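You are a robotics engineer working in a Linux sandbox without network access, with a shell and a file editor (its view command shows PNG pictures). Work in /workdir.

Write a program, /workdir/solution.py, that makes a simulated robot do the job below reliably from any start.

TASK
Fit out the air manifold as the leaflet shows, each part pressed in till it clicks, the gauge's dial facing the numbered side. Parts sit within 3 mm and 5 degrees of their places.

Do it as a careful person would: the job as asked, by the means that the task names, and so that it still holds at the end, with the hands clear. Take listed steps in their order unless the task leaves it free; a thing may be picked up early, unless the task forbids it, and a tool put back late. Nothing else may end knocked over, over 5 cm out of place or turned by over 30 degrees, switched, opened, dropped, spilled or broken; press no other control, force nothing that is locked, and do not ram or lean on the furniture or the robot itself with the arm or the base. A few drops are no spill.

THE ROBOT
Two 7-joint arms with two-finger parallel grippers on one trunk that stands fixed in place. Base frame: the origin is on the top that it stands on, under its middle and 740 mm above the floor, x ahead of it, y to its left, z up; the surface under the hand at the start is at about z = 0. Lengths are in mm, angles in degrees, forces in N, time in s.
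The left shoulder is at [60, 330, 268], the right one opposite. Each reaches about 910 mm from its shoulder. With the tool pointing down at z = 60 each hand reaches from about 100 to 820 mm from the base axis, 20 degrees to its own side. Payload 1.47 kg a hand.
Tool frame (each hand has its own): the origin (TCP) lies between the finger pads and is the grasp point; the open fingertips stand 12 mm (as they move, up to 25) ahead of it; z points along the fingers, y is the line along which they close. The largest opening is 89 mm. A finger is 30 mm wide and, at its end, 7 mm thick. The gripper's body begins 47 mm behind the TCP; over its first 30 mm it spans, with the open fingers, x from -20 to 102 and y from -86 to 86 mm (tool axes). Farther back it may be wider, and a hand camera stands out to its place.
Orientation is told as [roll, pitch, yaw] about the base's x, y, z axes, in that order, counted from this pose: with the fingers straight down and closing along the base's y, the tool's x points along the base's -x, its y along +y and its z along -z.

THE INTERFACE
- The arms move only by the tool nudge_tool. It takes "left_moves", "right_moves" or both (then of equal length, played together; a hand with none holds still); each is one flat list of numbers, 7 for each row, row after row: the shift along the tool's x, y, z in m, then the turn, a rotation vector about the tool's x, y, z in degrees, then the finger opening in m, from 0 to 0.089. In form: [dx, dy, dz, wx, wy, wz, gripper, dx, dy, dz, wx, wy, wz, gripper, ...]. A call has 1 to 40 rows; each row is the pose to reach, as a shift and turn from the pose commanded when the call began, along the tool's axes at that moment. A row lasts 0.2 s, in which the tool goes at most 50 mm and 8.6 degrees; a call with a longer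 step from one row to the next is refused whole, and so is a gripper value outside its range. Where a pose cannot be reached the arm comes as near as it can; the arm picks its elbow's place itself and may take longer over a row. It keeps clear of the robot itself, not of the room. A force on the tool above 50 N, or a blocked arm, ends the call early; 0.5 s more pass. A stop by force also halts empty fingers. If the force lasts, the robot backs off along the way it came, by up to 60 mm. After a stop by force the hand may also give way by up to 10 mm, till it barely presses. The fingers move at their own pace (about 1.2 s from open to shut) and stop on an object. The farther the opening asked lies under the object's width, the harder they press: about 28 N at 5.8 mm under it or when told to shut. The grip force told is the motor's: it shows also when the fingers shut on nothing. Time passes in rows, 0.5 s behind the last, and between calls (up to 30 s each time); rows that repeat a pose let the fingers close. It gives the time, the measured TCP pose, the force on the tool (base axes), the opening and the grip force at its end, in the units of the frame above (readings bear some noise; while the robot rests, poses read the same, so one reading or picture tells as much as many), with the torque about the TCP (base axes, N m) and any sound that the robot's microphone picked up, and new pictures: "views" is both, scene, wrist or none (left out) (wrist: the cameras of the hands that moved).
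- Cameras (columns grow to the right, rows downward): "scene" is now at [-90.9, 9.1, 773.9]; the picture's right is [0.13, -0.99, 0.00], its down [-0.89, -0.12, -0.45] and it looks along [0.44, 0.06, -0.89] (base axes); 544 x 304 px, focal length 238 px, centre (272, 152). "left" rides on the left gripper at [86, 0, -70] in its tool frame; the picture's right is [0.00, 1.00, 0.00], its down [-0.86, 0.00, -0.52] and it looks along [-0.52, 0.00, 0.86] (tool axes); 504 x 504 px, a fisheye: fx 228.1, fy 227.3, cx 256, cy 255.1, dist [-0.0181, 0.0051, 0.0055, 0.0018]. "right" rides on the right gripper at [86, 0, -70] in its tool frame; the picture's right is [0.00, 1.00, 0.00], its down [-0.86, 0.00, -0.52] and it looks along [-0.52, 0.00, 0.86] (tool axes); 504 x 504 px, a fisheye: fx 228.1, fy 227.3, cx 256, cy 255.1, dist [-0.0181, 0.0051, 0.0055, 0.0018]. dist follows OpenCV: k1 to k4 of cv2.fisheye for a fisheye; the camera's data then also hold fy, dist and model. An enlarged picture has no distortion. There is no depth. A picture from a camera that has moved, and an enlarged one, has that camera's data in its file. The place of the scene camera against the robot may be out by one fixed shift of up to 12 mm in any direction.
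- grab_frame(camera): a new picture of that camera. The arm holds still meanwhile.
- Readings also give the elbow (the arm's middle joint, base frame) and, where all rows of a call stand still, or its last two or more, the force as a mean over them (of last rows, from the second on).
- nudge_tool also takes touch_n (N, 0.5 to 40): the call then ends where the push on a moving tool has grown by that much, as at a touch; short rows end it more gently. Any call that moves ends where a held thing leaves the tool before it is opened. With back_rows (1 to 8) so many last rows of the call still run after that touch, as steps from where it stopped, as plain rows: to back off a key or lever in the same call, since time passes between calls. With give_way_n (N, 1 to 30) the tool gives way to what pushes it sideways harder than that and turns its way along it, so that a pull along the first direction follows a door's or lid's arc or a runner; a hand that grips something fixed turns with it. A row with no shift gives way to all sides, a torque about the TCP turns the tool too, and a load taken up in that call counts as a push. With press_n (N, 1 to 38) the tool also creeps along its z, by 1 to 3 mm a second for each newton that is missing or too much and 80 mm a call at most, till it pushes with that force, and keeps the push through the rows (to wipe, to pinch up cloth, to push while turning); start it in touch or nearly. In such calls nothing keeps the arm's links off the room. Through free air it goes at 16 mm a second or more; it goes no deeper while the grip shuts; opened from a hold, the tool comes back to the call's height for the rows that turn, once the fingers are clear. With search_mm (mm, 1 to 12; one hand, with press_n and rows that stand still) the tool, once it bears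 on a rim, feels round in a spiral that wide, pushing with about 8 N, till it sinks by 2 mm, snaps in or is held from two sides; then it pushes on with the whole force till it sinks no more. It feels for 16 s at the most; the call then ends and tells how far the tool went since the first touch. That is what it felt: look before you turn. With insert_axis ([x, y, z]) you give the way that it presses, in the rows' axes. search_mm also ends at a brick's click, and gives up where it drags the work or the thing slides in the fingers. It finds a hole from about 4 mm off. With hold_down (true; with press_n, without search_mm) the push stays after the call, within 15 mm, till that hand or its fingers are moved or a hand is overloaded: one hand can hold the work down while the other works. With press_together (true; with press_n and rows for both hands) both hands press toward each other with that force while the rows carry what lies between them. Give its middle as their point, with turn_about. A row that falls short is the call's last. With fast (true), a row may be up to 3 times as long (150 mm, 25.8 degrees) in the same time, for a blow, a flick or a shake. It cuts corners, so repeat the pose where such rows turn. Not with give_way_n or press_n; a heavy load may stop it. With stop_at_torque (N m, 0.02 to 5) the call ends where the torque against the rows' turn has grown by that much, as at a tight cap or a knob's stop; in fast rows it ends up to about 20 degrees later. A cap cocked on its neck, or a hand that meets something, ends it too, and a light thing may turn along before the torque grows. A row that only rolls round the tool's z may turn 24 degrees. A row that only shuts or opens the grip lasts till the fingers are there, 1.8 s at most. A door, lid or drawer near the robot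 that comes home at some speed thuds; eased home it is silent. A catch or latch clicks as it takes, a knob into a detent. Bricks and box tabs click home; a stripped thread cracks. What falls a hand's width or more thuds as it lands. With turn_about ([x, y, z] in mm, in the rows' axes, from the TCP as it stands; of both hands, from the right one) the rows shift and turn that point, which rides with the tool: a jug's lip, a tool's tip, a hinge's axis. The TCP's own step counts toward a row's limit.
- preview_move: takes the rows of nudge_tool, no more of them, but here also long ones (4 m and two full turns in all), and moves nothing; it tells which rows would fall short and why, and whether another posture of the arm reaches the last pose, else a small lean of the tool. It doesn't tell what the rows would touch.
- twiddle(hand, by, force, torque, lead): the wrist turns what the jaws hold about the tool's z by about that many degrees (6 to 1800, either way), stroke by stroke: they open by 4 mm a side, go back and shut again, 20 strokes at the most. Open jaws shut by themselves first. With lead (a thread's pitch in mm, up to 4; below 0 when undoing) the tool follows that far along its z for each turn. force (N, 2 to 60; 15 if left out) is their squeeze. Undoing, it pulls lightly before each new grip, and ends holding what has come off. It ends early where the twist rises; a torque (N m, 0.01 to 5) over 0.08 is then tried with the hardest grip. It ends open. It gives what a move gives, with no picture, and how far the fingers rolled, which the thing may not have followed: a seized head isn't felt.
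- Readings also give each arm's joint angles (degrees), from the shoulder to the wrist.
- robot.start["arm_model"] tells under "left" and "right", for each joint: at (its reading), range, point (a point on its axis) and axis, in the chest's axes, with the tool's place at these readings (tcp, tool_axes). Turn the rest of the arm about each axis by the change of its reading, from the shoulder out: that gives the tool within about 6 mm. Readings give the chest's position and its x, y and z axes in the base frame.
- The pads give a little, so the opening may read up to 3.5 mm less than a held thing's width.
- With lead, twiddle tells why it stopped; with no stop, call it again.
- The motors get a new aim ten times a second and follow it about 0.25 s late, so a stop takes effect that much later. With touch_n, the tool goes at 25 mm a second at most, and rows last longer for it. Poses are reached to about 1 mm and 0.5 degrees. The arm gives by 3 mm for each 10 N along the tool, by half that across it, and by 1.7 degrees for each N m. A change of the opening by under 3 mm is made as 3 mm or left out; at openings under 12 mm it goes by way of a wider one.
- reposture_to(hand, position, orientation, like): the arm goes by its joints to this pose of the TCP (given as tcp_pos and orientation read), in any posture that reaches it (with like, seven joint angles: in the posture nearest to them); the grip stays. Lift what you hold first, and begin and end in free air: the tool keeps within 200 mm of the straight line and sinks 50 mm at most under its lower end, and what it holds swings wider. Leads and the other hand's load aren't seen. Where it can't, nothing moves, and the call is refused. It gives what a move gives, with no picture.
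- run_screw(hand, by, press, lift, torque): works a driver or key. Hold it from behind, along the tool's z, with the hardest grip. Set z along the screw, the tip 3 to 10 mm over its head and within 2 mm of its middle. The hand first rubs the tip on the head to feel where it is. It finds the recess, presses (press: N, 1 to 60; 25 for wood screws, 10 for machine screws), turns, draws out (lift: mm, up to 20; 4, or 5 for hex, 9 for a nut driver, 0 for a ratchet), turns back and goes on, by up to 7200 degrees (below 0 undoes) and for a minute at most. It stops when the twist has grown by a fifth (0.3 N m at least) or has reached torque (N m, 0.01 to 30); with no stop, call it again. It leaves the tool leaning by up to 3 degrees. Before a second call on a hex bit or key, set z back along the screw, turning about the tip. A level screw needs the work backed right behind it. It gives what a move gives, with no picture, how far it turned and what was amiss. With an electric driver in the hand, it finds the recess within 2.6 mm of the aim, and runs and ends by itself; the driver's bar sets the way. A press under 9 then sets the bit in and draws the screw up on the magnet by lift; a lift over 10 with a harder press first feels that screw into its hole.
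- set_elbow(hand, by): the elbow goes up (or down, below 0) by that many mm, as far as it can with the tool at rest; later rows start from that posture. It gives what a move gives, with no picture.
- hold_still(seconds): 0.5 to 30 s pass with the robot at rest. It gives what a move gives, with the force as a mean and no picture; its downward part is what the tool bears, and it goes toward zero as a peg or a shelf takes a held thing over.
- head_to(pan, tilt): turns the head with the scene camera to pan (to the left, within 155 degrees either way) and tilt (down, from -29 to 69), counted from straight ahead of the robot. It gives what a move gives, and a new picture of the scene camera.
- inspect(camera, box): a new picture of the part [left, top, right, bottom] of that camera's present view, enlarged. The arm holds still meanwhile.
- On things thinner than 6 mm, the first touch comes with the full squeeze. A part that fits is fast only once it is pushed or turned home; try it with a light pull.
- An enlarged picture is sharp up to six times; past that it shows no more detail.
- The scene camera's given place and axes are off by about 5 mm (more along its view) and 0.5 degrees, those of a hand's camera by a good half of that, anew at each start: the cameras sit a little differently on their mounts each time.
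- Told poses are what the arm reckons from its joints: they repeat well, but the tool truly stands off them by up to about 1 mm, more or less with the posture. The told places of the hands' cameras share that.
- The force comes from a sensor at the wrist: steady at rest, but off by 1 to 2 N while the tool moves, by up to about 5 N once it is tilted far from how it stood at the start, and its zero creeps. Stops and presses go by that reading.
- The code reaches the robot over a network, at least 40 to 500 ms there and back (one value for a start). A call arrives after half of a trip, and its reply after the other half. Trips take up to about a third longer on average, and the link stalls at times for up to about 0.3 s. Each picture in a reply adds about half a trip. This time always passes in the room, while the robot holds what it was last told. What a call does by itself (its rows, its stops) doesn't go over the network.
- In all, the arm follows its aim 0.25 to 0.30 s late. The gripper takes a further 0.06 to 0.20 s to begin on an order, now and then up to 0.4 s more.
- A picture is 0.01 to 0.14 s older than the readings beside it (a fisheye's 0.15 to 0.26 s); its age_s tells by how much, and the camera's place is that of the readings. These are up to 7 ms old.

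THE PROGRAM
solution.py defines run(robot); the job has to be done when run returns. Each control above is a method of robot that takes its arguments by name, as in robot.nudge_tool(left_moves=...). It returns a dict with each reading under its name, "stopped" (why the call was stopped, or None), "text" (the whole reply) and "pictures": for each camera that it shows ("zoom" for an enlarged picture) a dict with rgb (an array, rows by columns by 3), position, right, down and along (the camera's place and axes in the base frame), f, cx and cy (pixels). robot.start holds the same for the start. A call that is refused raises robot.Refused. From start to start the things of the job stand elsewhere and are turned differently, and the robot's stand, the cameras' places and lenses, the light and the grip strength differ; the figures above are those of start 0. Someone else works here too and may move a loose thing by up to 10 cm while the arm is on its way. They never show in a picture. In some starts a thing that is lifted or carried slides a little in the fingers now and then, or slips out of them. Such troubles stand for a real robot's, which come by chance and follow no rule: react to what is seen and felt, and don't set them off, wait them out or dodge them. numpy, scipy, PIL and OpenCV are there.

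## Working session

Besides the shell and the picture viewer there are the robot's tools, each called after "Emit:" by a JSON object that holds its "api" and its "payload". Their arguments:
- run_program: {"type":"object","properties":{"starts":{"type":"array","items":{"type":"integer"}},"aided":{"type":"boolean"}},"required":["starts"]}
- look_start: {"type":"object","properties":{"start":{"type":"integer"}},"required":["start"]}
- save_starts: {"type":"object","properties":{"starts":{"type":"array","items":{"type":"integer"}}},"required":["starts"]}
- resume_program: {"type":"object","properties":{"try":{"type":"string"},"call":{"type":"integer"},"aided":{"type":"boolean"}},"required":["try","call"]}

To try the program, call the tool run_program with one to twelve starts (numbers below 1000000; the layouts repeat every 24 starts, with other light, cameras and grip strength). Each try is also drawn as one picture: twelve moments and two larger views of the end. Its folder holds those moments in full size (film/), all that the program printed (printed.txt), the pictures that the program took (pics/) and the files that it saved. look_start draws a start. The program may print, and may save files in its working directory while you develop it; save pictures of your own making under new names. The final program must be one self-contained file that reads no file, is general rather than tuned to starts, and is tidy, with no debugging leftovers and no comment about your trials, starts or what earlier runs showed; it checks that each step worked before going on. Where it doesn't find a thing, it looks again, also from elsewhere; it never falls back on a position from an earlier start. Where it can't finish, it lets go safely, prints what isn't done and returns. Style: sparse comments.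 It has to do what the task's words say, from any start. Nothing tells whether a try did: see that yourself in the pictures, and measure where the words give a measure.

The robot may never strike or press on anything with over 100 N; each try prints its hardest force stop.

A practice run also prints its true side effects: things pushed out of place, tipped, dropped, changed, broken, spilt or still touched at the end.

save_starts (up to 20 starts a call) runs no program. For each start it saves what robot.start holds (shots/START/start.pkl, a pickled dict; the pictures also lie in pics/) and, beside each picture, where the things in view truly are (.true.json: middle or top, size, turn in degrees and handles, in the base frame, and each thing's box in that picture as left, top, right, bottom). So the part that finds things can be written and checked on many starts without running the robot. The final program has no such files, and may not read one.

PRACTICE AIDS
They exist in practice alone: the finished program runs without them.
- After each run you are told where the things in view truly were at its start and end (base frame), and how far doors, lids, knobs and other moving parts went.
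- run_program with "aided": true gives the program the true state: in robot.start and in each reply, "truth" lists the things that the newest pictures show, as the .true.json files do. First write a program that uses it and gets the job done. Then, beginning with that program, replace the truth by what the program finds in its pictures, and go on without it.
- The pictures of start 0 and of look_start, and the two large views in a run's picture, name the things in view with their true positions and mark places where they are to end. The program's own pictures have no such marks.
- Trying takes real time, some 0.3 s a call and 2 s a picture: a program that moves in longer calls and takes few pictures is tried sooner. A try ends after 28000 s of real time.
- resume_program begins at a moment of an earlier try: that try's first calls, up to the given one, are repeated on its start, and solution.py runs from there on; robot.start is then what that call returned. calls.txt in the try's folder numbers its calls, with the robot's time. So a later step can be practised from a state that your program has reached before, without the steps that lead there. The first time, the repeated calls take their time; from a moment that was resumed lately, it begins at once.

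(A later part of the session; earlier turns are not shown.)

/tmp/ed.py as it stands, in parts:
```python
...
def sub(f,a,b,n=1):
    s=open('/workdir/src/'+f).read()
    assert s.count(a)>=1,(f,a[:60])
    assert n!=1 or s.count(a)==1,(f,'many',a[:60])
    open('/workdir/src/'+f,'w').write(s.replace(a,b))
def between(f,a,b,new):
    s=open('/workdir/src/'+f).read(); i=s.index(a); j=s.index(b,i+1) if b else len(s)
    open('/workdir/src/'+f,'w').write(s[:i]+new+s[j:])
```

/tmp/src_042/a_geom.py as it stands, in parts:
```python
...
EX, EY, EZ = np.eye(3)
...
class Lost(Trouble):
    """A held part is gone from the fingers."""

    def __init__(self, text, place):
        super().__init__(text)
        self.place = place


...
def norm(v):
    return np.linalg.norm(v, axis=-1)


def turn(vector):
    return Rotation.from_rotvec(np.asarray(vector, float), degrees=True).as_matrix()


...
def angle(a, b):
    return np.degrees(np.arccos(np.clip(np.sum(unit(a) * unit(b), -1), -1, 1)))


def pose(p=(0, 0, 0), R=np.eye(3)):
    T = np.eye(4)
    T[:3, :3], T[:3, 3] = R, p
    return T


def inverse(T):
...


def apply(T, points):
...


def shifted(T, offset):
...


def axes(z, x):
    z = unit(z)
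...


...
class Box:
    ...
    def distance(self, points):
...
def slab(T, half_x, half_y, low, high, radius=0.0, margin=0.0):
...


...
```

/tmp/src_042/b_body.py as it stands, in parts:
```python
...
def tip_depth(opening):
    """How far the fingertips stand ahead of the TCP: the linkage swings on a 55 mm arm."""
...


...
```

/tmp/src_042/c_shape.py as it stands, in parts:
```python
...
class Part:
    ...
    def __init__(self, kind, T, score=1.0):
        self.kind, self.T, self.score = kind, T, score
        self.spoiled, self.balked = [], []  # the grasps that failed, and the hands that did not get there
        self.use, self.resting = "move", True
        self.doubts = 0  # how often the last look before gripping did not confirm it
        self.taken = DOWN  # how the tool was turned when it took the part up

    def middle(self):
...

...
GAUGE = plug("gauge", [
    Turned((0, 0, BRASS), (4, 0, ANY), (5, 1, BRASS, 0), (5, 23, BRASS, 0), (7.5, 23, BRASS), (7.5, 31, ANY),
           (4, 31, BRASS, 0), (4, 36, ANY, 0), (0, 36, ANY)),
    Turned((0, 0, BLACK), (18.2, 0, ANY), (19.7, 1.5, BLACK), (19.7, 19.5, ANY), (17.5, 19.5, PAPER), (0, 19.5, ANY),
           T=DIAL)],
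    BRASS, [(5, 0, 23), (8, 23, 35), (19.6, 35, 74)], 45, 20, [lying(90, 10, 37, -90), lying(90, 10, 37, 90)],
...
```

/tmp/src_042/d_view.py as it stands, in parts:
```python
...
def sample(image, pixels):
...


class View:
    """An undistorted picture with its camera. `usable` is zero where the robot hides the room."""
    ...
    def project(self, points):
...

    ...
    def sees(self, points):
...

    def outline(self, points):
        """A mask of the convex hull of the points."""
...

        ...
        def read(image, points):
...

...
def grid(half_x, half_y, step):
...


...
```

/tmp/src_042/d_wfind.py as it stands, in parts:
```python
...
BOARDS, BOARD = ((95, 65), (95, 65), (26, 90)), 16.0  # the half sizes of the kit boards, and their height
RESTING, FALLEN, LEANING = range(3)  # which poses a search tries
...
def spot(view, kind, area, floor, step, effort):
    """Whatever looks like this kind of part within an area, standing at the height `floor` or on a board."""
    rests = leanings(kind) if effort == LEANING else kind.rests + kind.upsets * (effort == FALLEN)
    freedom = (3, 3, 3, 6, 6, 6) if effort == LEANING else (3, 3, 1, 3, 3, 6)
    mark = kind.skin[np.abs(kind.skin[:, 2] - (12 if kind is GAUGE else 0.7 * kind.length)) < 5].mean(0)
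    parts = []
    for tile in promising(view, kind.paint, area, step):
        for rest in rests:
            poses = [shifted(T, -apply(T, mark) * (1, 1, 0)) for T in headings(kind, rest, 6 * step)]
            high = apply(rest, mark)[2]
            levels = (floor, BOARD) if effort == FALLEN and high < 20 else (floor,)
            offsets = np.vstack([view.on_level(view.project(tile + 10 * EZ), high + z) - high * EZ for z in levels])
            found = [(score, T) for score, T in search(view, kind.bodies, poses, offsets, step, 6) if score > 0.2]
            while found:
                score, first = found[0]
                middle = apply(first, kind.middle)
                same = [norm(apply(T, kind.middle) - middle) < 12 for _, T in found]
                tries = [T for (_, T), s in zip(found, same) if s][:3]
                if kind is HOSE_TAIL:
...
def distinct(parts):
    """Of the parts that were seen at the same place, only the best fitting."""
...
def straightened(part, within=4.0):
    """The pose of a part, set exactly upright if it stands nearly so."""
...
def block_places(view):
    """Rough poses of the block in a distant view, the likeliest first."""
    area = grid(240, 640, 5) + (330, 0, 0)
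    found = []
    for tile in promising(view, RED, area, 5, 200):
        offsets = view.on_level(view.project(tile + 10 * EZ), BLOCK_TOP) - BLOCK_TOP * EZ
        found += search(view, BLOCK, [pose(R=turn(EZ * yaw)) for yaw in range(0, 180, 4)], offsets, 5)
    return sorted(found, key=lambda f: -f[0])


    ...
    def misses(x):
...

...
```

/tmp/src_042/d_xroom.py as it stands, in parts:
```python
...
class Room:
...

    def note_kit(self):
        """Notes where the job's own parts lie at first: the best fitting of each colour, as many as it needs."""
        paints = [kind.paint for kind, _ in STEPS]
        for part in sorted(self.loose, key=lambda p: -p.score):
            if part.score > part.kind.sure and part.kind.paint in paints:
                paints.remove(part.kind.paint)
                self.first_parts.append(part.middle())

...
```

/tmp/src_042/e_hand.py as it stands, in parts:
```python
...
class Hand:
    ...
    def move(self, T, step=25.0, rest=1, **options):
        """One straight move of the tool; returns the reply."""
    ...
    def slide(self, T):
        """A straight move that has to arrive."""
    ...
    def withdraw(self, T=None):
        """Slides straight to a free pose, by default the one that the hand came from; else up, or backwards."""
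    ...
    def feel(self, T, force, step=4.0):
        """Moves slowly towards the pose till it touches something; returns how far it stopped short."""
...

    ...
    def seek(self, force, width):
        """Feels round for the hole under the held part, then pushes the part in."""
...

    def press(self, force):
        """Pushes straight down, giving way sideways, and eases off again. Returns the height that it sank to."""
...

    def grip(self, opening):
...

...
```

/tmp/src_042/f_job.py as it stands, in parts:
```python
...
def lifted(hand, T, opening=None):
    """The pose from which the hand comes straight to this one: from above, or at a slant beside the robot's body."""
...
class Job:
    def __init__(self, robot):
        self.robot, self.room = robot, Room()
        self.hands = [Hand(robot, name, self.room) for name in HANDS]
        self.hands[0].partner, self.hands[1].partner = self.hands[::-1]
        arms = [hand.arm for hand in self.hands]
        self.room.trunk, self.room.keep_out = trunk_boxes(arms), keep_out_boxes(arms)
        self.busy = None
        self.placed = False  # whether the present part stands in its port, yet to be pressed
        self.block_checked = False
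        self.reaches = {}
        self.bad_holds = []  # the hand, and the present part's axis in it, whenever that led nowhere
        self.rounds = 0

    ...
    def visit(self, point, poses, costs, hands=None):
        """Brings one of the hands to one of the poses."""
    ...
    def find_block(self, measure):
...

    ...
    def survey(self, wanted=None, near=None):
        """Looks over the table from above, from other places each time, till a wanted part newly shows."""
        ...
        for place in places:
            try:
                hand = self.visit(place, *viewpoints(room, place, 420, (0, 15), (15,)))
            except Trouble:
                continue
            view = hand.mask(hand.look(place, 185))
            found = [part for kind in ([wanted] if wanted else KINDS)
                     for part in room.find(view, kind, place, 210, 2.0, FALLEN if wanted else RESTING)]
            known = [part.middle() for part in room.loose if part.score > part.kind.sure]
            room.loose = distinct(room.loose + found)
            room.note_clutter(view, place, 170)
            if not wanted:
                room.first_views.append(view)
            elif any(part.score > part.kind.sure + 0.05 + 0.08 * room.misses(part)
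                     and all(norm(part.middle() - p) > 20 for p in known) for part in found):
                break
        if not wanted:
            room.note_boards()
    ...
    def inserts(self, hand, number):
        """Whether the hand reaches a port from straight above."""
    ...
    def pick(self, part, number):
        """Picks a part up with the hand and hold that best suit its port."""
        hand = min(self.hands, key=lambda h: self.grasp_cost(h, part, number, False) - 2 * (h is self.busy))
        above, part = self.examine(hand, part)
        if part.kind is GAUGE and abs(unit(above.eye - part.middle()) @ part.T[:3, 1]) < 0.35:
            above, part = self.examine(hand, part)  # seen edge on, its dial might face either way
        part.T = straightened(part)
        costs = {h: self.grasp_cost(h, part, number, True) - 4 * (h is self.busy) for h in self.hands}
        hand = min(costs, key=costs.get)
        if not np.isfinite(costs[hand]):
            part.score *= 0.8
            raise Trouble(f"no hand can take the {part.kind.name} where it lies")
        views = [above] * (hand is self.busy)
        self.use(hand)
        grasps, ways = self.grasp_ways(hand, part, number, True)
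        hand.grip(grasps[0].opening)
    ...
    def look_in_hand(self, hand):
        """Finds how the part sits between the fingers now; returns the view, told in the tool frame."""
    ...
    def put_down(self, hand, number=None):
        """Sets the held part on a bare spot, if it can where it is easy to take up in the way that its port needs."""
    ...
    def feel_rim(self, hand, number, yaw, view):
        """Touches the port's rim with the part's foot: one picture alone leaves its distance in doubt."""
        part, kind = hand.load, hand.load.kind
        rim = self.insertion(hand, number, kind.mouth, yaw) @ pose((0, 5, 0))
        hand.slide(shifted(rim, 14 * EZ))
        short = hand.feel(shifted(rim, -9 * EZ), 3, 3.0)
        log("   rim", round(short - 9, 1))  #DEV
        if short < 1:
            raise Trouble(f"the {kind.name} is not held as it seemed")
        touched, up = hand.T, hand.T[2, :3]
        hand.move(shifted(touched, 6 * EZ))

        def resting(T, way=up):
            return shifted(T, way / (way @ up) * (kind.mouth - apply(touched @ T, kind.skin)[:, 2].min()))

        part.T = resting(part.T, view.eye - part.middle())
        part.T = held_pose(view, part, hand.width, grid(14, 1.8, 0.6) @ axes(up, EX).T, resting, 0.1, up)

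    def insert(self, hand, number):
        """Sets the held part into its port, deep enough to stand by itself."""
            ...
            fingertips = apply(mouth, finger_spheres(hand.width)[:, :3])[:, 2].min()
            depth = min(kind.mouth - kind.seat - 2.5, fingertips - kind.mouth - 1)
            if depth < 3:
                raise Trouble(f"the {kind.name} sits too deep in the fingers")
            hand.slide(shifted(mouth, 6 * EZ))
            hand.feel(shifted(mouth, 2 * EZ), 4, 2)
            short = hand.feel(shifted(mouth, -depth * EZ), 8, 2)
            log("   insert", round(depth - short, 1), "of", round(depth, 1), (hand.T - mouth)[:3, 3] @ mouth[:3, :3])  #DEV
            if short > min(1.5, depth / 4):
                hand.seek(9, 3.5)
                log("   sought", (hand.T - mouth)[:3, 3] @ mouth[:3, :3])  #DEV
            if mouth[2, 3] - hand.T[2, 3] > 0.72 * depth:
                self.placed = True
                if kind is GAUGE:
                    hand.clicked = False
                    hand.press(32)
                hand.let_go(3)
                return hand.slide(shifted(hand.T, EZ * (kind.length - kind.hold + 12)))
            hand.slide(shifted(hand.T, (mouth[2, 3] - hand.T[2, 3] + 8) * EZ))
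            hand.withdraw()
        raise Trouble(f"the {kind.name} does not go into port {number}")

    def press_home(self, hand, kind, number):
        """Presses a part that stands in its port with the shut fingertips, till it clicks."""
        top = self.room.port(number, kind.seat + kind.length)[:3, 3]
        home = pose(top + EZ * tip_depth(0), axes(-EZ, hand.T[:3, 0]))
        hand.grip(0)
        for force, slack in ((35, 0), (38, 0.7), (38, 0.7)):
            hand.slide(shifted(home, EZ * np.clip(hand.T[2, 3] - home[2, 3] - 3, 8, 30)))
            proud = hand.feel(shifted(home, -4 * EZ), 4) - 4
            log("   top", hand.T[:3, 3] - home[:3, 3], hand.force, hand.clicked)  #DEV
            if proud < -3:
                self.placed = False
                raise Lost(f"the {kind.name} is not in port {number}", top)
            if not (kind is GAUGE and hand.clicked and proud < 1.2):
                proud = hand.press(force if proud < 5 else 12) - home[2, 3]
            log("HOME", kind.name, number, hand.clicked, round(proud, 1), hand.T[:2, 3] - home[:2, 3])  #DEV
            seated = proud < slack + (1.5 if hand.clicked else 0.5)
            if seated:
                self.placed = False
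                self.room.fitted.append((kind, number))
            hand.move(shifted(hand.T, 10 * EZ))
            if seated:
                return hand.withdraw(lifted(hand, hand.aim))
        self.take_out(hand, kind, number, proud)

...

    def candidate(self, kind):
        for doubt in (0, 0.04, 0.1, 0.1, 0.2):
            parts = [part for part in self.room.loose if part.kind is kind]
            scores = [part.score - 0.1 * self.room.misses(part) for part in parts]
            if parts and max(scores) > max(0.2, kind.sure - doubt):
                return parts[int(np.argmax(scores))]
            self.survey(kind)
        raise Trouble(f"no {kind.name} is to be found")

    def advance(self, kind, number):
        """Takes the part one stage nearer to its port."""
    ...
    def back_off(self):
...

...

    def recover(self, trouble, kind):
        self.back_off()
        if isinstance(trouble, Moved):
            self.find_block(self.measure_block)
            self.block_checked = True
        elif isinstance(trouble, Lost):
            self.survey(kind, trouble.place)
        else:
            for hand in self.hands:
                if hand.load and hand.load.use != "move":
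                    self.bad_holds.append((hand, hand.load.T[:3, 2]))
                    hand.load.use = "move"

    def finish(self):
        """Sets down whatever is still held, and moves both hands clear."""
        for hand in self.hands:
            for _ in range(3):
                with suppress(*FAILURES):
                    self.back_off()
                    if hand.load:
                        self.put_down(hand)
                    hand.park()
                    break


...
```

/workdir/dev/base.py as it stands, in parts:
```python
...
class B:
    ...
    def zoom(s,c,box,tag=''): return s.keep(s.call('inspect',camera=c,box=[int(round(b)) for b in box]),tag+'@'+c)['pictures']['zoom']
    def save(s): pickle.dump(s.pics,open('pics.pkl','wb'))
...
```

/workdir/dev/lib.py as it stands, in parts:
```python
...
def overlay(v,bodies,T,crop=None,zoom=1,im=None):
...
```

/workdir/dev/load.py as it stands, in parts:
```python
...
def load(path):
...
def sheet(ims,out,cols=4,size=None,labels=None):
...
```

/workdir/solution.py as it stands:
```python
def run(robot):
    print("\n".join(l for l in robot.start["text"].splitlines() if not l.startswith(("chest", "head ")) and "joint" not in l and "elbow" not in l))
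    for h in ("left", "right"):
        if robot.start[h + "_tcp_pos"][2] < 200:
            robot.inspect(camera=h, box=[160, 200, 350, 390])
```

Emit:
{"api": "resume_program", "payload": {"try": "042_start22", "call": 170}}

```text
start 22: the program ran to its end; ended at 358 s after 1 calls; force stops 0; side effects: manifold cartridge4 is still touched; picture: runs/043_start22/film.png
truly, at the start (base frame, mm): red manifold block middle [276.0, 118.0, 19.0], turned -81.0 degrees; large brass cartridge middle [373.0, 129.0, 12.0], turned 96.0 degrees; blue release collet middle [111.0, 146.0, 9.0], turned -173.0 degrees; large brass cartridge middle [375.0, 242.0, 12.0], turned -171.0 degrees; blue release collet middle [387.0, -196.0, 9.0], turned 155.0 degrees; small brass cartridge middle [109.0, 259.0, 12.0], turned 176.0 degrees; orange release collet middle [33.0, 81.0, 9.0], turned 149.0 degrees; large brass cartridge middle [467.0, 306.0, 12.0], turned -21.0 degrees; blue release collet middle [375.0, 40.0, 9.0], turned -63.0 degrees; small brass cartridge middle [388.0, 334.0, 12.0], turned 44.0 degrees; orange release collet middle [378.0, -111.0, 9.0], turned -27.0 degrees; push-in hose tail middle [303.0, -194.0, 9.0], turned -88.0 degrees; push-in hose tail middle [366.0, -28.0, 9.0], turned -36.0 degrees; yellow blanking stopper middle [102.0, 21.0, 10.0], turned 166.0 degrees; sintered bronze silencer middle [173.0, 252.0, 8.0], turned -98.0 degrees; black pressure gauge middle [242.0, -190.0, 10.0], turned -90.0 degrees
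truly, at the end (base frame, mm): red manifold block middle [275.0, 118.0, 19.0], turned -81.0 degrees; large brass cartridge middle [270.0, 155.0, 36.0], turned 106.0 degrees; blue release collet middle [111.0, 146.0, 9.0], turned -173.0 degrees; large brass cartridge middle [375.0, 242.0, 12.0], turned -171.0 degrees; blue release collet middle [387.0, -196.0, 9.0], turned 155.0 degrees; small brass cartridge middle [109.0, 259.0, 12.0], turned 176.0 degrees; orange release collet middle [33.0, 81.0, 9.0], turned 149.0 degrees; large brass cartridge middle [264.0, 195.0, 36.0], turned -71.0 degrees; blue release collet middle [375.0, 40.0, 9.0], turned -63.0 degrees; small brass cartridge middle [276.0, 119.0, 49.0], turned -7.0 degrees; orange release collet middle [378.0, -111.0, 9.0], turned -27.0 degrees; push-in hose tail middle [303.0, -194.0, 9.0], turned -88.0 degrees; push-in hose tail middle [366.0, -28.0, 9.0], turned -36.0 degrees; yellow blanking stopper middle [102.0, 21.0, 10.0], turned 166.0 degrees; sintered bronze silencer middle [173.0, 252.0, 8.0], turned -98.0 degrees; black pressure gauge middle [242.0, -190.0, 10.0], turned -90.0 degrees
time: 357.7
left_tcp_pos: [275.0, 122.1, 79.8]
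left_orientation: [0.2, 2.5, -81.6]
left_force: [-1.2, -0.5, 0.0]
left_moment: [-0.09, 0.04, -0.01]
left_grip_width: 23.5
left_gripper_force: 21.4
right_tcp_pos: [179.7, -565.8, 493.0]
right_orientation: [1.5, -24.4, 173.0]
right_force: [0.0, -0.4, -0.2]
right_moment: [0.06, 0.01, -0.04]
right_grip_width: 88.7
right_gripper_force: 0.1
stopped in row 5 (left hand): the force on the tool changed by as much as was asked; the commanded pose now lies on the row's line, as far along as the tool got
```

Emit:
{"api": "resume_program", "payload": {"try": "042_start22", "call": 171}}

```text
start 22: the program ran to its end; ended at 365 s after 1 calls; force stops 0; side effects: manifold cartridge4 is still touched; picture: runs/044_start22/film.png
truly, at the start (base frame, mm): red manifold block middle [276.0, 118.0, 19.0], turned -81.0 degrees; large brass cartridge middle [373.0, 129.0, 12.0], turned 96.0 degrees; blue release collet middle [111.0, 146.0, 9.0], turned -173.0 degrees; large brass cartridge middle [375.0, 242.0, 12.0], turned -171.0 degrees; blue release collet middle [387.0, -196.0, 9.0], turned 155.0 degrees; small brass cartridge middle [109.0, 259.0, 12.0], turned 176.0 degrees; orange release collet middle [33.0, 81.0, 9.0], turned 149.0 degrees; large brass cartridge middle [467.0, 306.0, 12.0], turned -21.0 degrees; blue release collet middle [375.0, 40.0, 9.0], turned -63.0 degrees; small brass cartridge middle [388.0, 334.0, 12.0], turned 44.0 degrees; orange release collet middle [378.0, -111.0, 9.0], turned -27.0 degrees; push-in hose tail middle [303.0, -194.0, 9.0], turned -88.0 degrees; push-in hose tail middle [366.0, -28.0, 9.0], turned -36.0 degrees; yellow blanking stopper middle [102.0, 21.0, 10.0], turned 166.0 degrees; sintered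 bronze silencer middle [173.0, 252.0, 8.0], turned -98.0 degrees; black pressure gauge middle [242.0, -190.0, 10.0], turned -90.0 degrees
truly, at the end (base frame, mm): red manifold block middle [275.0, 118.0, 19.0], turned -81.0 degrees; large brass cartridge middle [270.0, 155.0, 36.0], turned 106.0 degrees; blue release collet middle [111.0, 146.0, 9.0], turned -173.0 degrees; large brass cartridge middle [375.0, 242.0, 12.0], turned -171.0 degrees; blue release collet middle [387.0, -196.0, 9.0], turned 155.0 degrees; small brass cartridge middle [109.0, 259.0, 12.0], turned 176.0 degrees; orange release collet middle [33.0, 81.0, 9.0], turned 149.0 degrees; large brass cartridge middle [264.0, 195.0, 36.0], turned -71.0 degrees; blue release collet middle [375.0, 40.0, 9.0], turned -63.0 degrees; small brass cartridge middle [275.0, 117.0, 48.0], turned -6.0 degrees; orange release collet middle [378.0, -111.0, 9.0], turned -27.0 degrees; push-in hose tail middle [303.0, -194.0, 9.0], turned -88.0 degrees; push-in hose tail middle [366.0, -28.0, 9.0], turned -36.0 degrees; yellow blanking stopper middle [102.0, 21.0, 10.0], turned 166.0 degrees; sintered bronze silencer middle [173.0, 252.0, 8.0], turned -98.0 degrees; black pressure gauge middle [242.0, -190.0, 10.0], turned -90.0 degrees
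time: 364.5
left_tcp_pos: [273.9, 119.8, 78.0]
left_orientation: [1.4, 1.9, -81.3]
left_force: [0.6, 0.7, -0.1]
left_mean force: [-1.01, -1.23, 6.53]
left_moment: [-0.06, -0.04, 0.0]
left_grip_width: 23.5
left_gripper_force: 21.8
right_tcp_pos: [179.7, -565.9, 492.8]
right_orientation: [1.5, -24.4, 173.0]
right_force: [0.0, -0.2, -0.4]
right_mean force: [0.02, -0.29, -0.32]
right_moment: [0.03, 0.02, -0.02]
right_grip_width: 88.7
right_gripper_force: 0.1
the left tool went since the first touch: [-1.6, -1.9, -1.9]
stopped in row 6 (left hand): it sank and bears again, or is held from two sides; the commanded pose is now the measured one
```

Emit:
{"api": "resume_program", "payload": {"try": "042_start22", "call": 193}}

```text
start 22: the program ran to its end; ended at 401 s after 1 calls; force stops 0; side effects: manifold cartridge4 is still touched; picture: runs/045_start22/film.png
truly, at the start (base frame, mm): red manifold block middle [276.0, 118.0, 19.0], turned -81.0 degrees; large brass cartridge middle [373.0, 129.0, 12.0], turned 96.0 degrees; blue release collet middle [111.0, 146.0, 9.0], turned -173.0 degrees; large brass cartridge middle [375.0, 242.0, 12.0], turned -171.0 degrees; blue release collet middle [387.0, -196.0, 9.0], turned 155.0 degrees; small brass cartridge middle [109.0, 259.0, 12.0], turned 176.0 degrees; orange release collet middle [33.0, 81.0, 9.0], turned 149.0 degrees; large brass cartridge middle [467.0, 306.0, 12.0], turned -21.0 degrees; blue release collet middle [375.0, 40.0, 9.0], turned -63.0 degrees; small brass cartridge middle [388.0, 334.0, 12.0], turned 44.0 degrees; orange release collet middle [378.0, -111.0, 9.0], turned -27.0 degrees; push-in hose tail middle [303.0, -194.0, 9.0], turned -88.0 degrees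; push-in hose tail middle [366.0, -28.0, 9.0], turned -36.0 degrees; yellow blanking stopper middle [102.0, 21.0, 10.0], turned 166.0 degrees; sintered bronze silencer middle [173.0, 252.0, 8.0], turned -98.0 degrees; black pressure gauge middle [242.0, -190.0, 10.0], turned -90.0 degrees
truly, at the end (base frame, mm): red manifold block middle [275.0, 118.0, 19.0], turned -81.0 degrees; large brass cartridge middle [270.0, 155.0, 36.0], turned 106.0 degrees; blue release collet middle [111.0, 146.0, 9.0], turned -173.0 degrees; large brass cartridge middle [375.0, 242.0, 12.0], turned -171.0 degrees; blue release collet middle [387.0, -196.0, 9.0], turned 155.0 degrees; small brass cartridge middle [109.0, 259.0, 12.0], turned 176.0 degrees; orange release collet middle [33.0, 81.0, 9.0], turned 149.0 degrees; large brass cartridge middle [264.0, 195.0, 36.0], turned -71.0 degrees; blue release collet middle [375.0, 40.0, 9.0], turned -63.0 degrees; small brass cartridge middle [277.0, 111.0, 45.0], turned -4.0 degrees; orange release collet middle [378.0, -111.0, 9.0], turned -27.0 degrees; push-in hose tail middle [303.0, -194.0, 9.0], turned -88.0 degrees; push-in hose tail middle [366.0, -28.0, 9.0], turned -36.0 degrees; yellow blanking stopper middle [102.0, 21.0, 10.0], turned 166.0 degrees; sintered bronze silencer middle [173.0, 252.0, 8.0], turned -98.0 degrees; black pressure gauge middle [242.0, -190.0, 10.0], turned -90.0 degrees
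time: 400.1
left_tcp_pos: [275.5, 116.6, 77.5]
left_orientation: [1.0, -1.6, -83.1]
left_force: [-3.9, -0.2, 3.1]
left_mean force: [-2.55, -0.25, 1.86]
left_moment: [-0.06, 0.11, -0.02]
left_grip_width: 22.8
left_gripper_force: 16.4
right_tcp_pos: [179.7, -565.9, 492.8]
right_orientation: [1.5, -24.4, 173.0]
right_force: [-0.1, -0.3, -0.2]
right_mean force: [-0.05, -0.35, -0.33]
right_moment: [0.04, -0.01, -0.03]
right_grip_width: 88.7
right_gripper_force: 0.1
```

```bash
cd /workdir && cp /tmp/final_042.py solution.py; ls runs/043_start22/pics runs/044_start22/pics runs/045_start22/pics | tr '\n' ' '; python3 - <<'E'
from PIL import Image
import glob
W=Image.new('RGB',(1512,504))
for i,r in enumerate(('043','044','045')): W.paste(Image.open(sorted(glob.glob(f'/workdir/runs/{r}_start22/pics/*zoom.png'))[-1]),(i*504,0))
W.save('/tmp/b.png')
E
```

```text
runs/043_start22/pics: 206_zoom.json 206_zoom.png  runs/044_start22/pics: 208_zoom.json 208_zoom.png  runs/045_start22/pics: 233_zoom.json 233_zoom.png 
```

View /tmp/b.png

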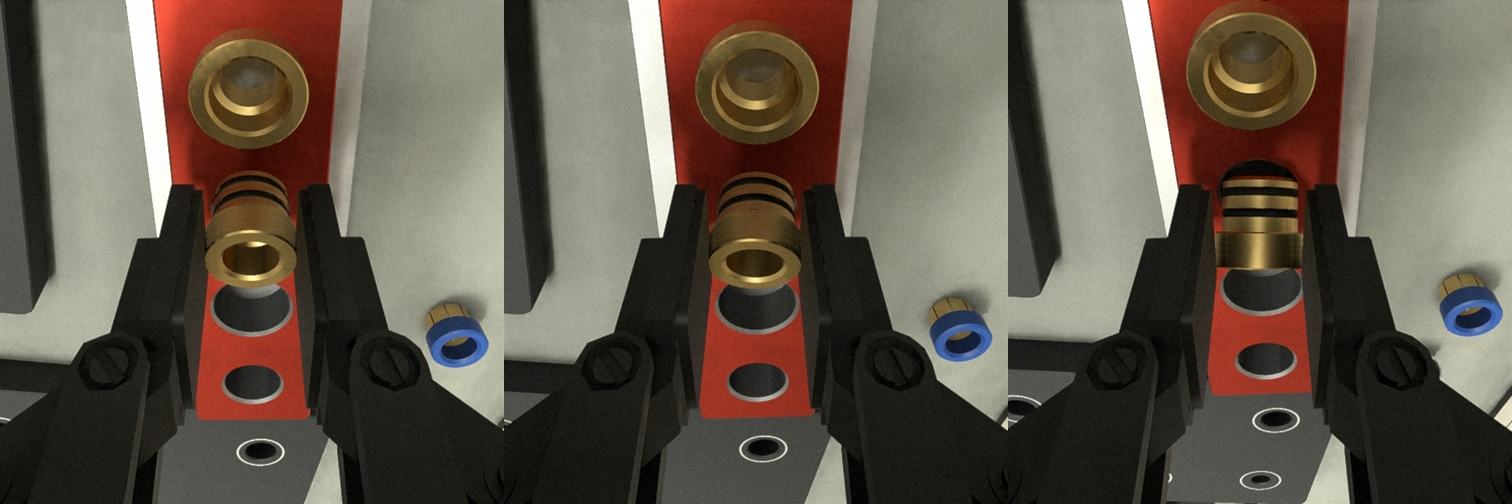

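```bash
cd /workdir && cat > /tmp/e10.py <<'E'
exec(open('/workdir/dev/ed.py').read())
sub('a_geom.py','''"""A held part is gone from the fingers."""''','''"""A part is not where it should be, and is to be looked for around a place."""''')
sub('c_shape.py','''        self.use, self.resting = "move", True
''','''        self.use, self.resting, self.on_block = "move", True, False
''')
sub('d_wfind.py',"levels = (floor, BOARD) if effort","levels = {floor, max(floor, BOARD)} if effort")
sub('d_xroom.py','''    def note_kit(self):''','''    def find_on_block(self, view, kind, middle, half, step):
        """The parts of one kind that lie on the block or stick in a port, and are not among the fitted."""
        known = np.zeros(view.usable.shape, np.float32)
        for other, number in self.fitted:
            known[view.outline(apply(self.port(number, other.seat), other.skin))] += other.seat == kind.seat
        area = grid(half, half, step) + (*middle[:2], kind.mouth)
        area = area[(slab(self.block, 110, 30, 0, 100).distance(area) < 0) & view.sees(area + 10 * EZ)]
        searches = ((kind.seat + 3, RESTING), (kind.mouth - 3, FALLEN), (kind.mouth - 3, LEANING))
        parts = [part for floor, effort in searches if len(area) for part in spot(view, kind, area, floor, step, effort)
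                 if sample(known, view.project(apply(part.T, kind.skin))[None]).mean() < 0.5]
        for part in parts:
            part.on_block = True
        return distinct(parts)

    def stands_in_port(self, part, number):
        T = inverse(self.port(number, 0)) @ part.T
        facing = part.kind is not GAUGE or angle(T[:3, 0], EX) < 4
        return facing and angle(T[:3, 2], EZ) < 7 and norm(apply(T, part.kind.middle)[:2]) < 3.5

    def note_kit(self):''')
sub('f_job.py','''            known = [part.middle() for part in room.loose if part.score > part.kind.sure]
''','''            found += room.find_on_block(view, wanted, place, 210, 2.0) if wanted else []
            known = [part.middle() for part in room.loose if part.score > part.kind.sure]
''')
sub('f_job.py','''        found = []
        for half, effort in ((30, RESTING)''','''        if part.on_block:
            return view, distinct([p for kind in rivals for p in room.find_on_block(view, kind, place, 35, 1.2)])
        found = []
        for half, effort in ((30, RESTING)''')
sub('f_job.py','''        part.T = straightened(part)
        costs =''','''        if part.on_block and not self.jammed and self.room.stands_in_port(part, number):
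            return self.go_over(part, number)
        part.T = straightened(part)
        costs =''')
sub('f_job.py','''        self.block_checked = False
        self.reaches''','''        self.jammed = False  # whether pressing it has failed
        self.block_checked = False
        self.reaches''')
sub('f_job.py','''        hand.slide(shifted(rim, 14 * EZ))
''','''        hand.slide(shifted(rim, 27 * EZ))
''')
sub('f_job.py','''        touched, up = hand.T, hand.T[2, :3]
''','''        if short > 15.5:
            raise Lost(f"something is in the way at port {number}", rim[:3, 3])
        touched, up = hand.T, hand.T[2, :3]
''')
sub('f_job.py','''            if short > min(1.5, depth / 4):
                hand.seek(9, 3.5)
''','''            upright = True
            if short > min(1.5, depth / 4):
                hand.seek(9, 3.5)
                self.look_in_hand(hand)
                upright = hand.clicked or angle((hand.T @ hand.load.T)[:3, 2], EZ) < 8
                log("   TILT", round(angle((hand.T @ hand.load.T)[:3, 2], EZ), 1), hand.clicked)  #DEV
''')
sub('f_job.py','''            if mouth[2, 3] - hand.T[2, 3] > 0.72 * depth:''','''            if upright and mouth[2, 3] - hand.T[2, 3] > 0.72 * depth:''')
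between('f_job.py','    def press_home(','    def candidate(','''    def go_over(self, part, number):
        """Brings a hand over a part that is found standing in its port."""
        port = self.room.port(number, part.kind.seat + part.kind.length + 70)
        poses = np.array([pose(port[:3, 3], axes(-EZ, side * port[:3, 0])) for side in (1, -1)])
        self.room.loose.remove(part)
        self.visit(port[:3, 3], poses, np.zeros(2), [hand for hand in self.hands if self.inserts(hand, number)])
        self.placed = True

    def press_home(self, hand, kind, number):
        """Presses a part that stands in its port with the shut fingertips, till it clicks."""
        top = self.room.port(number, kind.seat + kind.length)[:3, 3]
        home = pose(top + EZ * tip_depth(0), axes(-EZ, hand.T[:3, 0]))
        hand.grip(0)
        for force, slack in ((35, 0), (38, 0.7), (38, 0.7)):
            hand.slide(shifted(home, EZ * np.clip(hand.T[2, 3] - home[2, 3] - 3, 8, 30)))
            proud = hand.feel(shifted(home, -4 * EZ), 4) - 4
            log("   top", hand.T[:3, 3] - home[:3, 3], hand.force, hand.clicked)  #DEV
            if proud < -3:
                break
            if not (kind is GAUGE and hand.clicked and proud < 1.2):
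                proud = hand.press(force if proud < 5 else 12) - home[2, 3]
            log("HOME", kind.name, number, hand.clicked, round(proud, 1), hand.T[:2, 3] - home[:2, 3])  #DEV
            seated = -3 < proud < slack + (1.5 if hand.clicked else 0.5)
            if seated:
                self.placed = False
                self.room.fitted.append((kind, number))
            hand.move(shifted(hand.T, 10 * EZ))
            if seated:
                return hand.withdraw(lifted(hand, hand.aim))
            if proud > 5:
                break
        self.placed, self.jammed = False, True
        hand.withdraw(shifted(hand.T, 60 * EZ))
        raise Lost(f"the {kind.name} is not home in port {number}", top)

''')
sub('f_job.py','''            scores = [part.score - 0.1 * self.room.misses(part) for part in parts]
''','''            scores = [part.score - 0.1 * self.room.misses(part) for part in parts]
            scores = [s + (part.on_block and s > 0.28) for part, s in zip(parts, scores)]  # these may block a port
''')
sub('f_job.py','''            hand.clicked = False
            self.insert(hand, number)''','''            hand.clicked = self.jammed = False
            self.insert(hand, number)''')
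between('f_job.py','    def recover(','    def finish(','''    def recover(self, trouble, kind):
        self.back_off()
        if isinstance(trouble, Moved):
            self.find_block(self.measure_block)
            self.block_checked = True
            return
        for hand in self.hands:
            if hand.load and hand.load.use != "move":
                self.bad_holds.append((hand, hand.load.T[:3, 2]))
                hand.load.use = "move"
            if hand.load and isinstance(trouble, Lost):
                self.put_down(hand)
        if isinstance(trouble, Lost) and not self.placed:
            self.survey(kind, trouble.place)

''')
E
python3 /tmp/e10.py; python3 dev/final.py | grep -v "unused local"; sed -n '/    def press_home/,/    def finish/p' solution.py | head -120; cat runs/042_start22/pics/237_zoom.json
```

```text
unused globals {'run'}
stored only []
unused methods []
blank runs 0 lines 2245
    def press_home(self, hand, kind, number):
        """Presses a part that stands in its port with the shut fingertips, till it clicks."""
        top = self.room.port(number, kind.seat + kind.length)[:3, 3]
        home = pose(top + EZ * tip_depth(0), axes(-EZ, hand.T[:3, 0]))
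        hand.grip(0)
        for force, slack in ((35, 0), (38, 0.7), (38, 0.7)):
            hand.slide(shifted(home, EZ * np.clip(hand.T[2, 3] - home[2, 3] - 3, 8, 30)))
            proud = hand.feel(shifted(home, -4 * EZ), 4) - 4
            if proud < -3:
                break
            if not (kind is GAUGE and hand.clicked and proud < 1.2):
                proud = hand.press(force if proud < 5 else 12) - home[2, 3]
            seated = -3 < proud < slack + (1.5 if hand.clicked else 0.5)
            if seated:
                self.placed = False
                self.room.fitted.append((kind, number))
            hand.move(shifted(hand.T, 10 * EZ))
            if seated:
                return hand.withdraw(lifted(hand, hand.aim))
            if proud > 5:
                break
        self.placed, self.jammed = False, True
        hand.withdraw(shifted(hand.T, 60 * EZ))
        raise Lost(f"the {kind.name} is not home in port {number}", top)

    def candidate(self, kind):
        for doubt in (0, 0.04, 0.1, 0.1, 0.2):
            parts = [part for part in self.room.loose if part.kind is kind]
            scores = [part.score - 0.1 * self.room.misses(part) for part in parts]
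            scores = [s + (part.on_block and s > 0.28) for part, s in zip(parts, scores)]  # these may block a port
            if parts and max(scores) > max(0.2, kind.sure - doubt):
                return parts[int(np.argmax(scores))]
            self.survey(kind)
        raise Trouble(f"no {kind.name} is to be found")

    def advance(self, kind, number):
        """Takes the part one stage nearer to its port."""
        hand = next((hand for hand in self.hands if hand.load), None)
        if self.placed:
            self.press_home(self.busy, kind, number)
        elif hand is None:
            self.pick(self.candidate(kind), number)
        elif hand.load.use == "move":
            self.put_down(hand, number)
        elif hand.load.use == "stem":
            self.hand_over(hand)
        else:
            hand.clicked = self.jammed = False
            self.insert(hand, number)

    def back_off(self):
        for hand in self.hands:
            if not hand.load and hand.refuge is not None and norm(hand.refuge[:3, 3] - hand.T[:3, 3]) > 3:
                hand.let_go(3)
            hand.withdraw()

    def fit(self, kind, number):
        trouble, self.bad_holds = None, []
        for _ in range(30):
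            try:
                if trouble:
                    self.recover(trouble, kind)
                    trouble = None
                if (kind, number) in self.room.fitted:
                    return
                self.advance(kind, number)
            except FAILURES as raised:
                trouble = raised
        raise trouble or Trouble(f"no hold on the {kind.name} would do")

    def recover(self, trouble, kind):
        self.back_off()
        if isinstance(trouble, Moved):
            self.find_block(self.measure_block)
            self.block_checked = True
            return
        for hand in self.hands:
            if hand.load and hand.load.use != "move":
                self.bad_holds.append((hand, hand.load.T[:3, 2]))
                hand.load.use = "move"
            if hand.load and isinstance(trouble, Lost):
                self.put_down(hand)
        if isinstance(trouble, Lost) and not self.placed:
            self.survey(kind, trouble.place)

    def finish(self):
{"position": [275.2, 116.4, 420.0], "right": [0.8659, -0.5002, -0.0026], "down": [-0.48, -0.8324, 0.277], "along": [-0.1408, -0.2387, -0.9609], "f": 452.3, "cx": 251.8, "cy": 428.6, "age_s": 0.182}
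```

```bash
cd /workdir && python3 - <<'E'
exec(open('/workdir/dev/ed.py').read())
sub('f_job.py','''        self.room.loose.remove(part)
        self.visit(port[:3, 3], poses, np.zeros(2), [hand for hand in self.hands if self.inserts(hand, number)])
        self.placed = True
''','''        hand = self.visit(port[:3, 3], poses, np.zeros(2), [hand for hand in self.hands if self.inserts(hand, number)])
        self.room.loose.remove(part)
        self.placed, hand.clicked = True, False
''')
sub('f_job.py','''                if (kind, number) in self.room.fitted:
                    return
                self.advance(kind, number)
            except FAILURES as raised:
                trouble = raised
''','''                if (kind, number) not in self.room.fitted:
                    self.advance(kind, number)
                if (kind, number) in self.room.fitted:
                    return
            except FAILURES as raised:
                trouble = raised
''')
E
cat > /tmp/t5.py <<'E'
exec(open('/workdir/dev/lib.py').read())
import json,time
from PIL import Image
def pic(run,n):
    p=f'/workdir/runs/{run}/pics/{n}_zoom'; j=json.load(open(p+'.json')); j['rgb']=np.array(Image.open(p+'.png').convert('RGB')); return j
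room=Room(); room.block=pose((276,116,0),turn(EZ*-81)); room.fitted=[(LARGE,1),(LARGE,2)]
tint=View(pic('042_start22',237)).tint
ims=[]
for n in (237,240,242,284,313,346,371,429,486,498,604,630):
    v=View(pic('042_start22',n),tint=tint); t=time.time()
    if n>600: room.fitted=[(LARGE,1),(LARGE,2),(SMALL,3)]
    far=n<300
    ps=distinct([p for k in ((SMALL,) if far else (SMALL,LARGE)) for p in room.find_on_block(v,k,room.port(3+(n>600),0)[:3,3],210 if far else 35,2.0 if far else 1.2)])
    print(n,round(time.time()-t,1),[(p.kind.name[:5],round(p.score,2),np.round(p.middle()),round(angle(p.T[:3,2],EZ))) for p in ps[:3]])
    if ps: ims.append(cv2.resize(overlay(v,ps[0].kind.bodies,ps[0].T,40 if far else 110,4 if far else 1.5),(320,320)))
sheet(ims,'/tmp/b.png',4)
E
python3 /tmp/t5.py
```

```text
237 9.8 [('small', np.float64(0.54), array([272., 124.,  47.]), 178), ('small', np.float64(0.28), array([254., 120.,  46.]), 85), ('small', np.float64(0.26), array([286., 193.,  46.]), 85)]
240 9.4 [('small', np.float64(0.61), array([272., 122.,  46.]), 160), ('small', np.float64(0.28), array([283.,  89.,  52.]), 144), ('small', np.float64(0.21), array([252., 159.,  50.]), 100)]
242 10.0 [('small', np.float64(0.49), array([273., 122.,  48.]), 37), ('small', np.float64(0.26), array([264.,  75.,  46.]), 82), ('small', np.float64(0.23), array([271.,  32.,  46.]), 81)]
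284 6.8 [('small', np.float64(0.56), array([267., 118.,  50.]), 39)]
313 16.2 [('small', np.float64(0.4), array([273., 117.,  46.]), 40)]
346 18.8 [('small', np.float64(0.63), array([272., 121.,  46.]), 40), ('large', np.float64(0.24), array([281.,  91.,  52.]), 160), ('large', np.float64(0.18), array([281.,  80.,  38.]), 3)]
371 15.4 [('small', np.float64(0.39), array([275., 115.,  49.]), 42), ('small', np.float64(0.16), array([288., 147.,  47.]), 83)]
429 17.2 [('small', np.float64(0.62), array([274., 121.,  45.]), 36), ('large', np.float64(0.22), array([279.,  88.,  50.]), 159), ('large', np.float64(0.17), array([282.,  78.,  39.]), 1)]
486 18.8 [('small', np.float64(0.58), array([272., 119.,  45.]), 15), ('large', np.float64(0.22), array([277.,  89.,  53.]), 158), ('small', np.float64(0.17), array([285.,  76.,  38.]), 3)]
498 19.0 [('small', np.float64(0.47), array([274., 118.,  37.]), 0), ('small', np.float64(0.38), array([273., 122.,  53.]), 161), ('large', np.float64(0.28), array([278.,  88.,  52.]), 140)]
604 14.3 [('small', np.float64(0.39), array([285.,  75.,  48.]), 142), ('small', np.float64(0.16), array([259., 108.,  45.]), 81)]
630 15.9 [('small', np.float64(0.36), array([284.,  76.,  47.]), 140), ('small', np.float64(0.16), array([267.,  59.,  46.]), 83), ('small', np.float64(0.15), array([251.,  70.,  48.]), 97)]
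```

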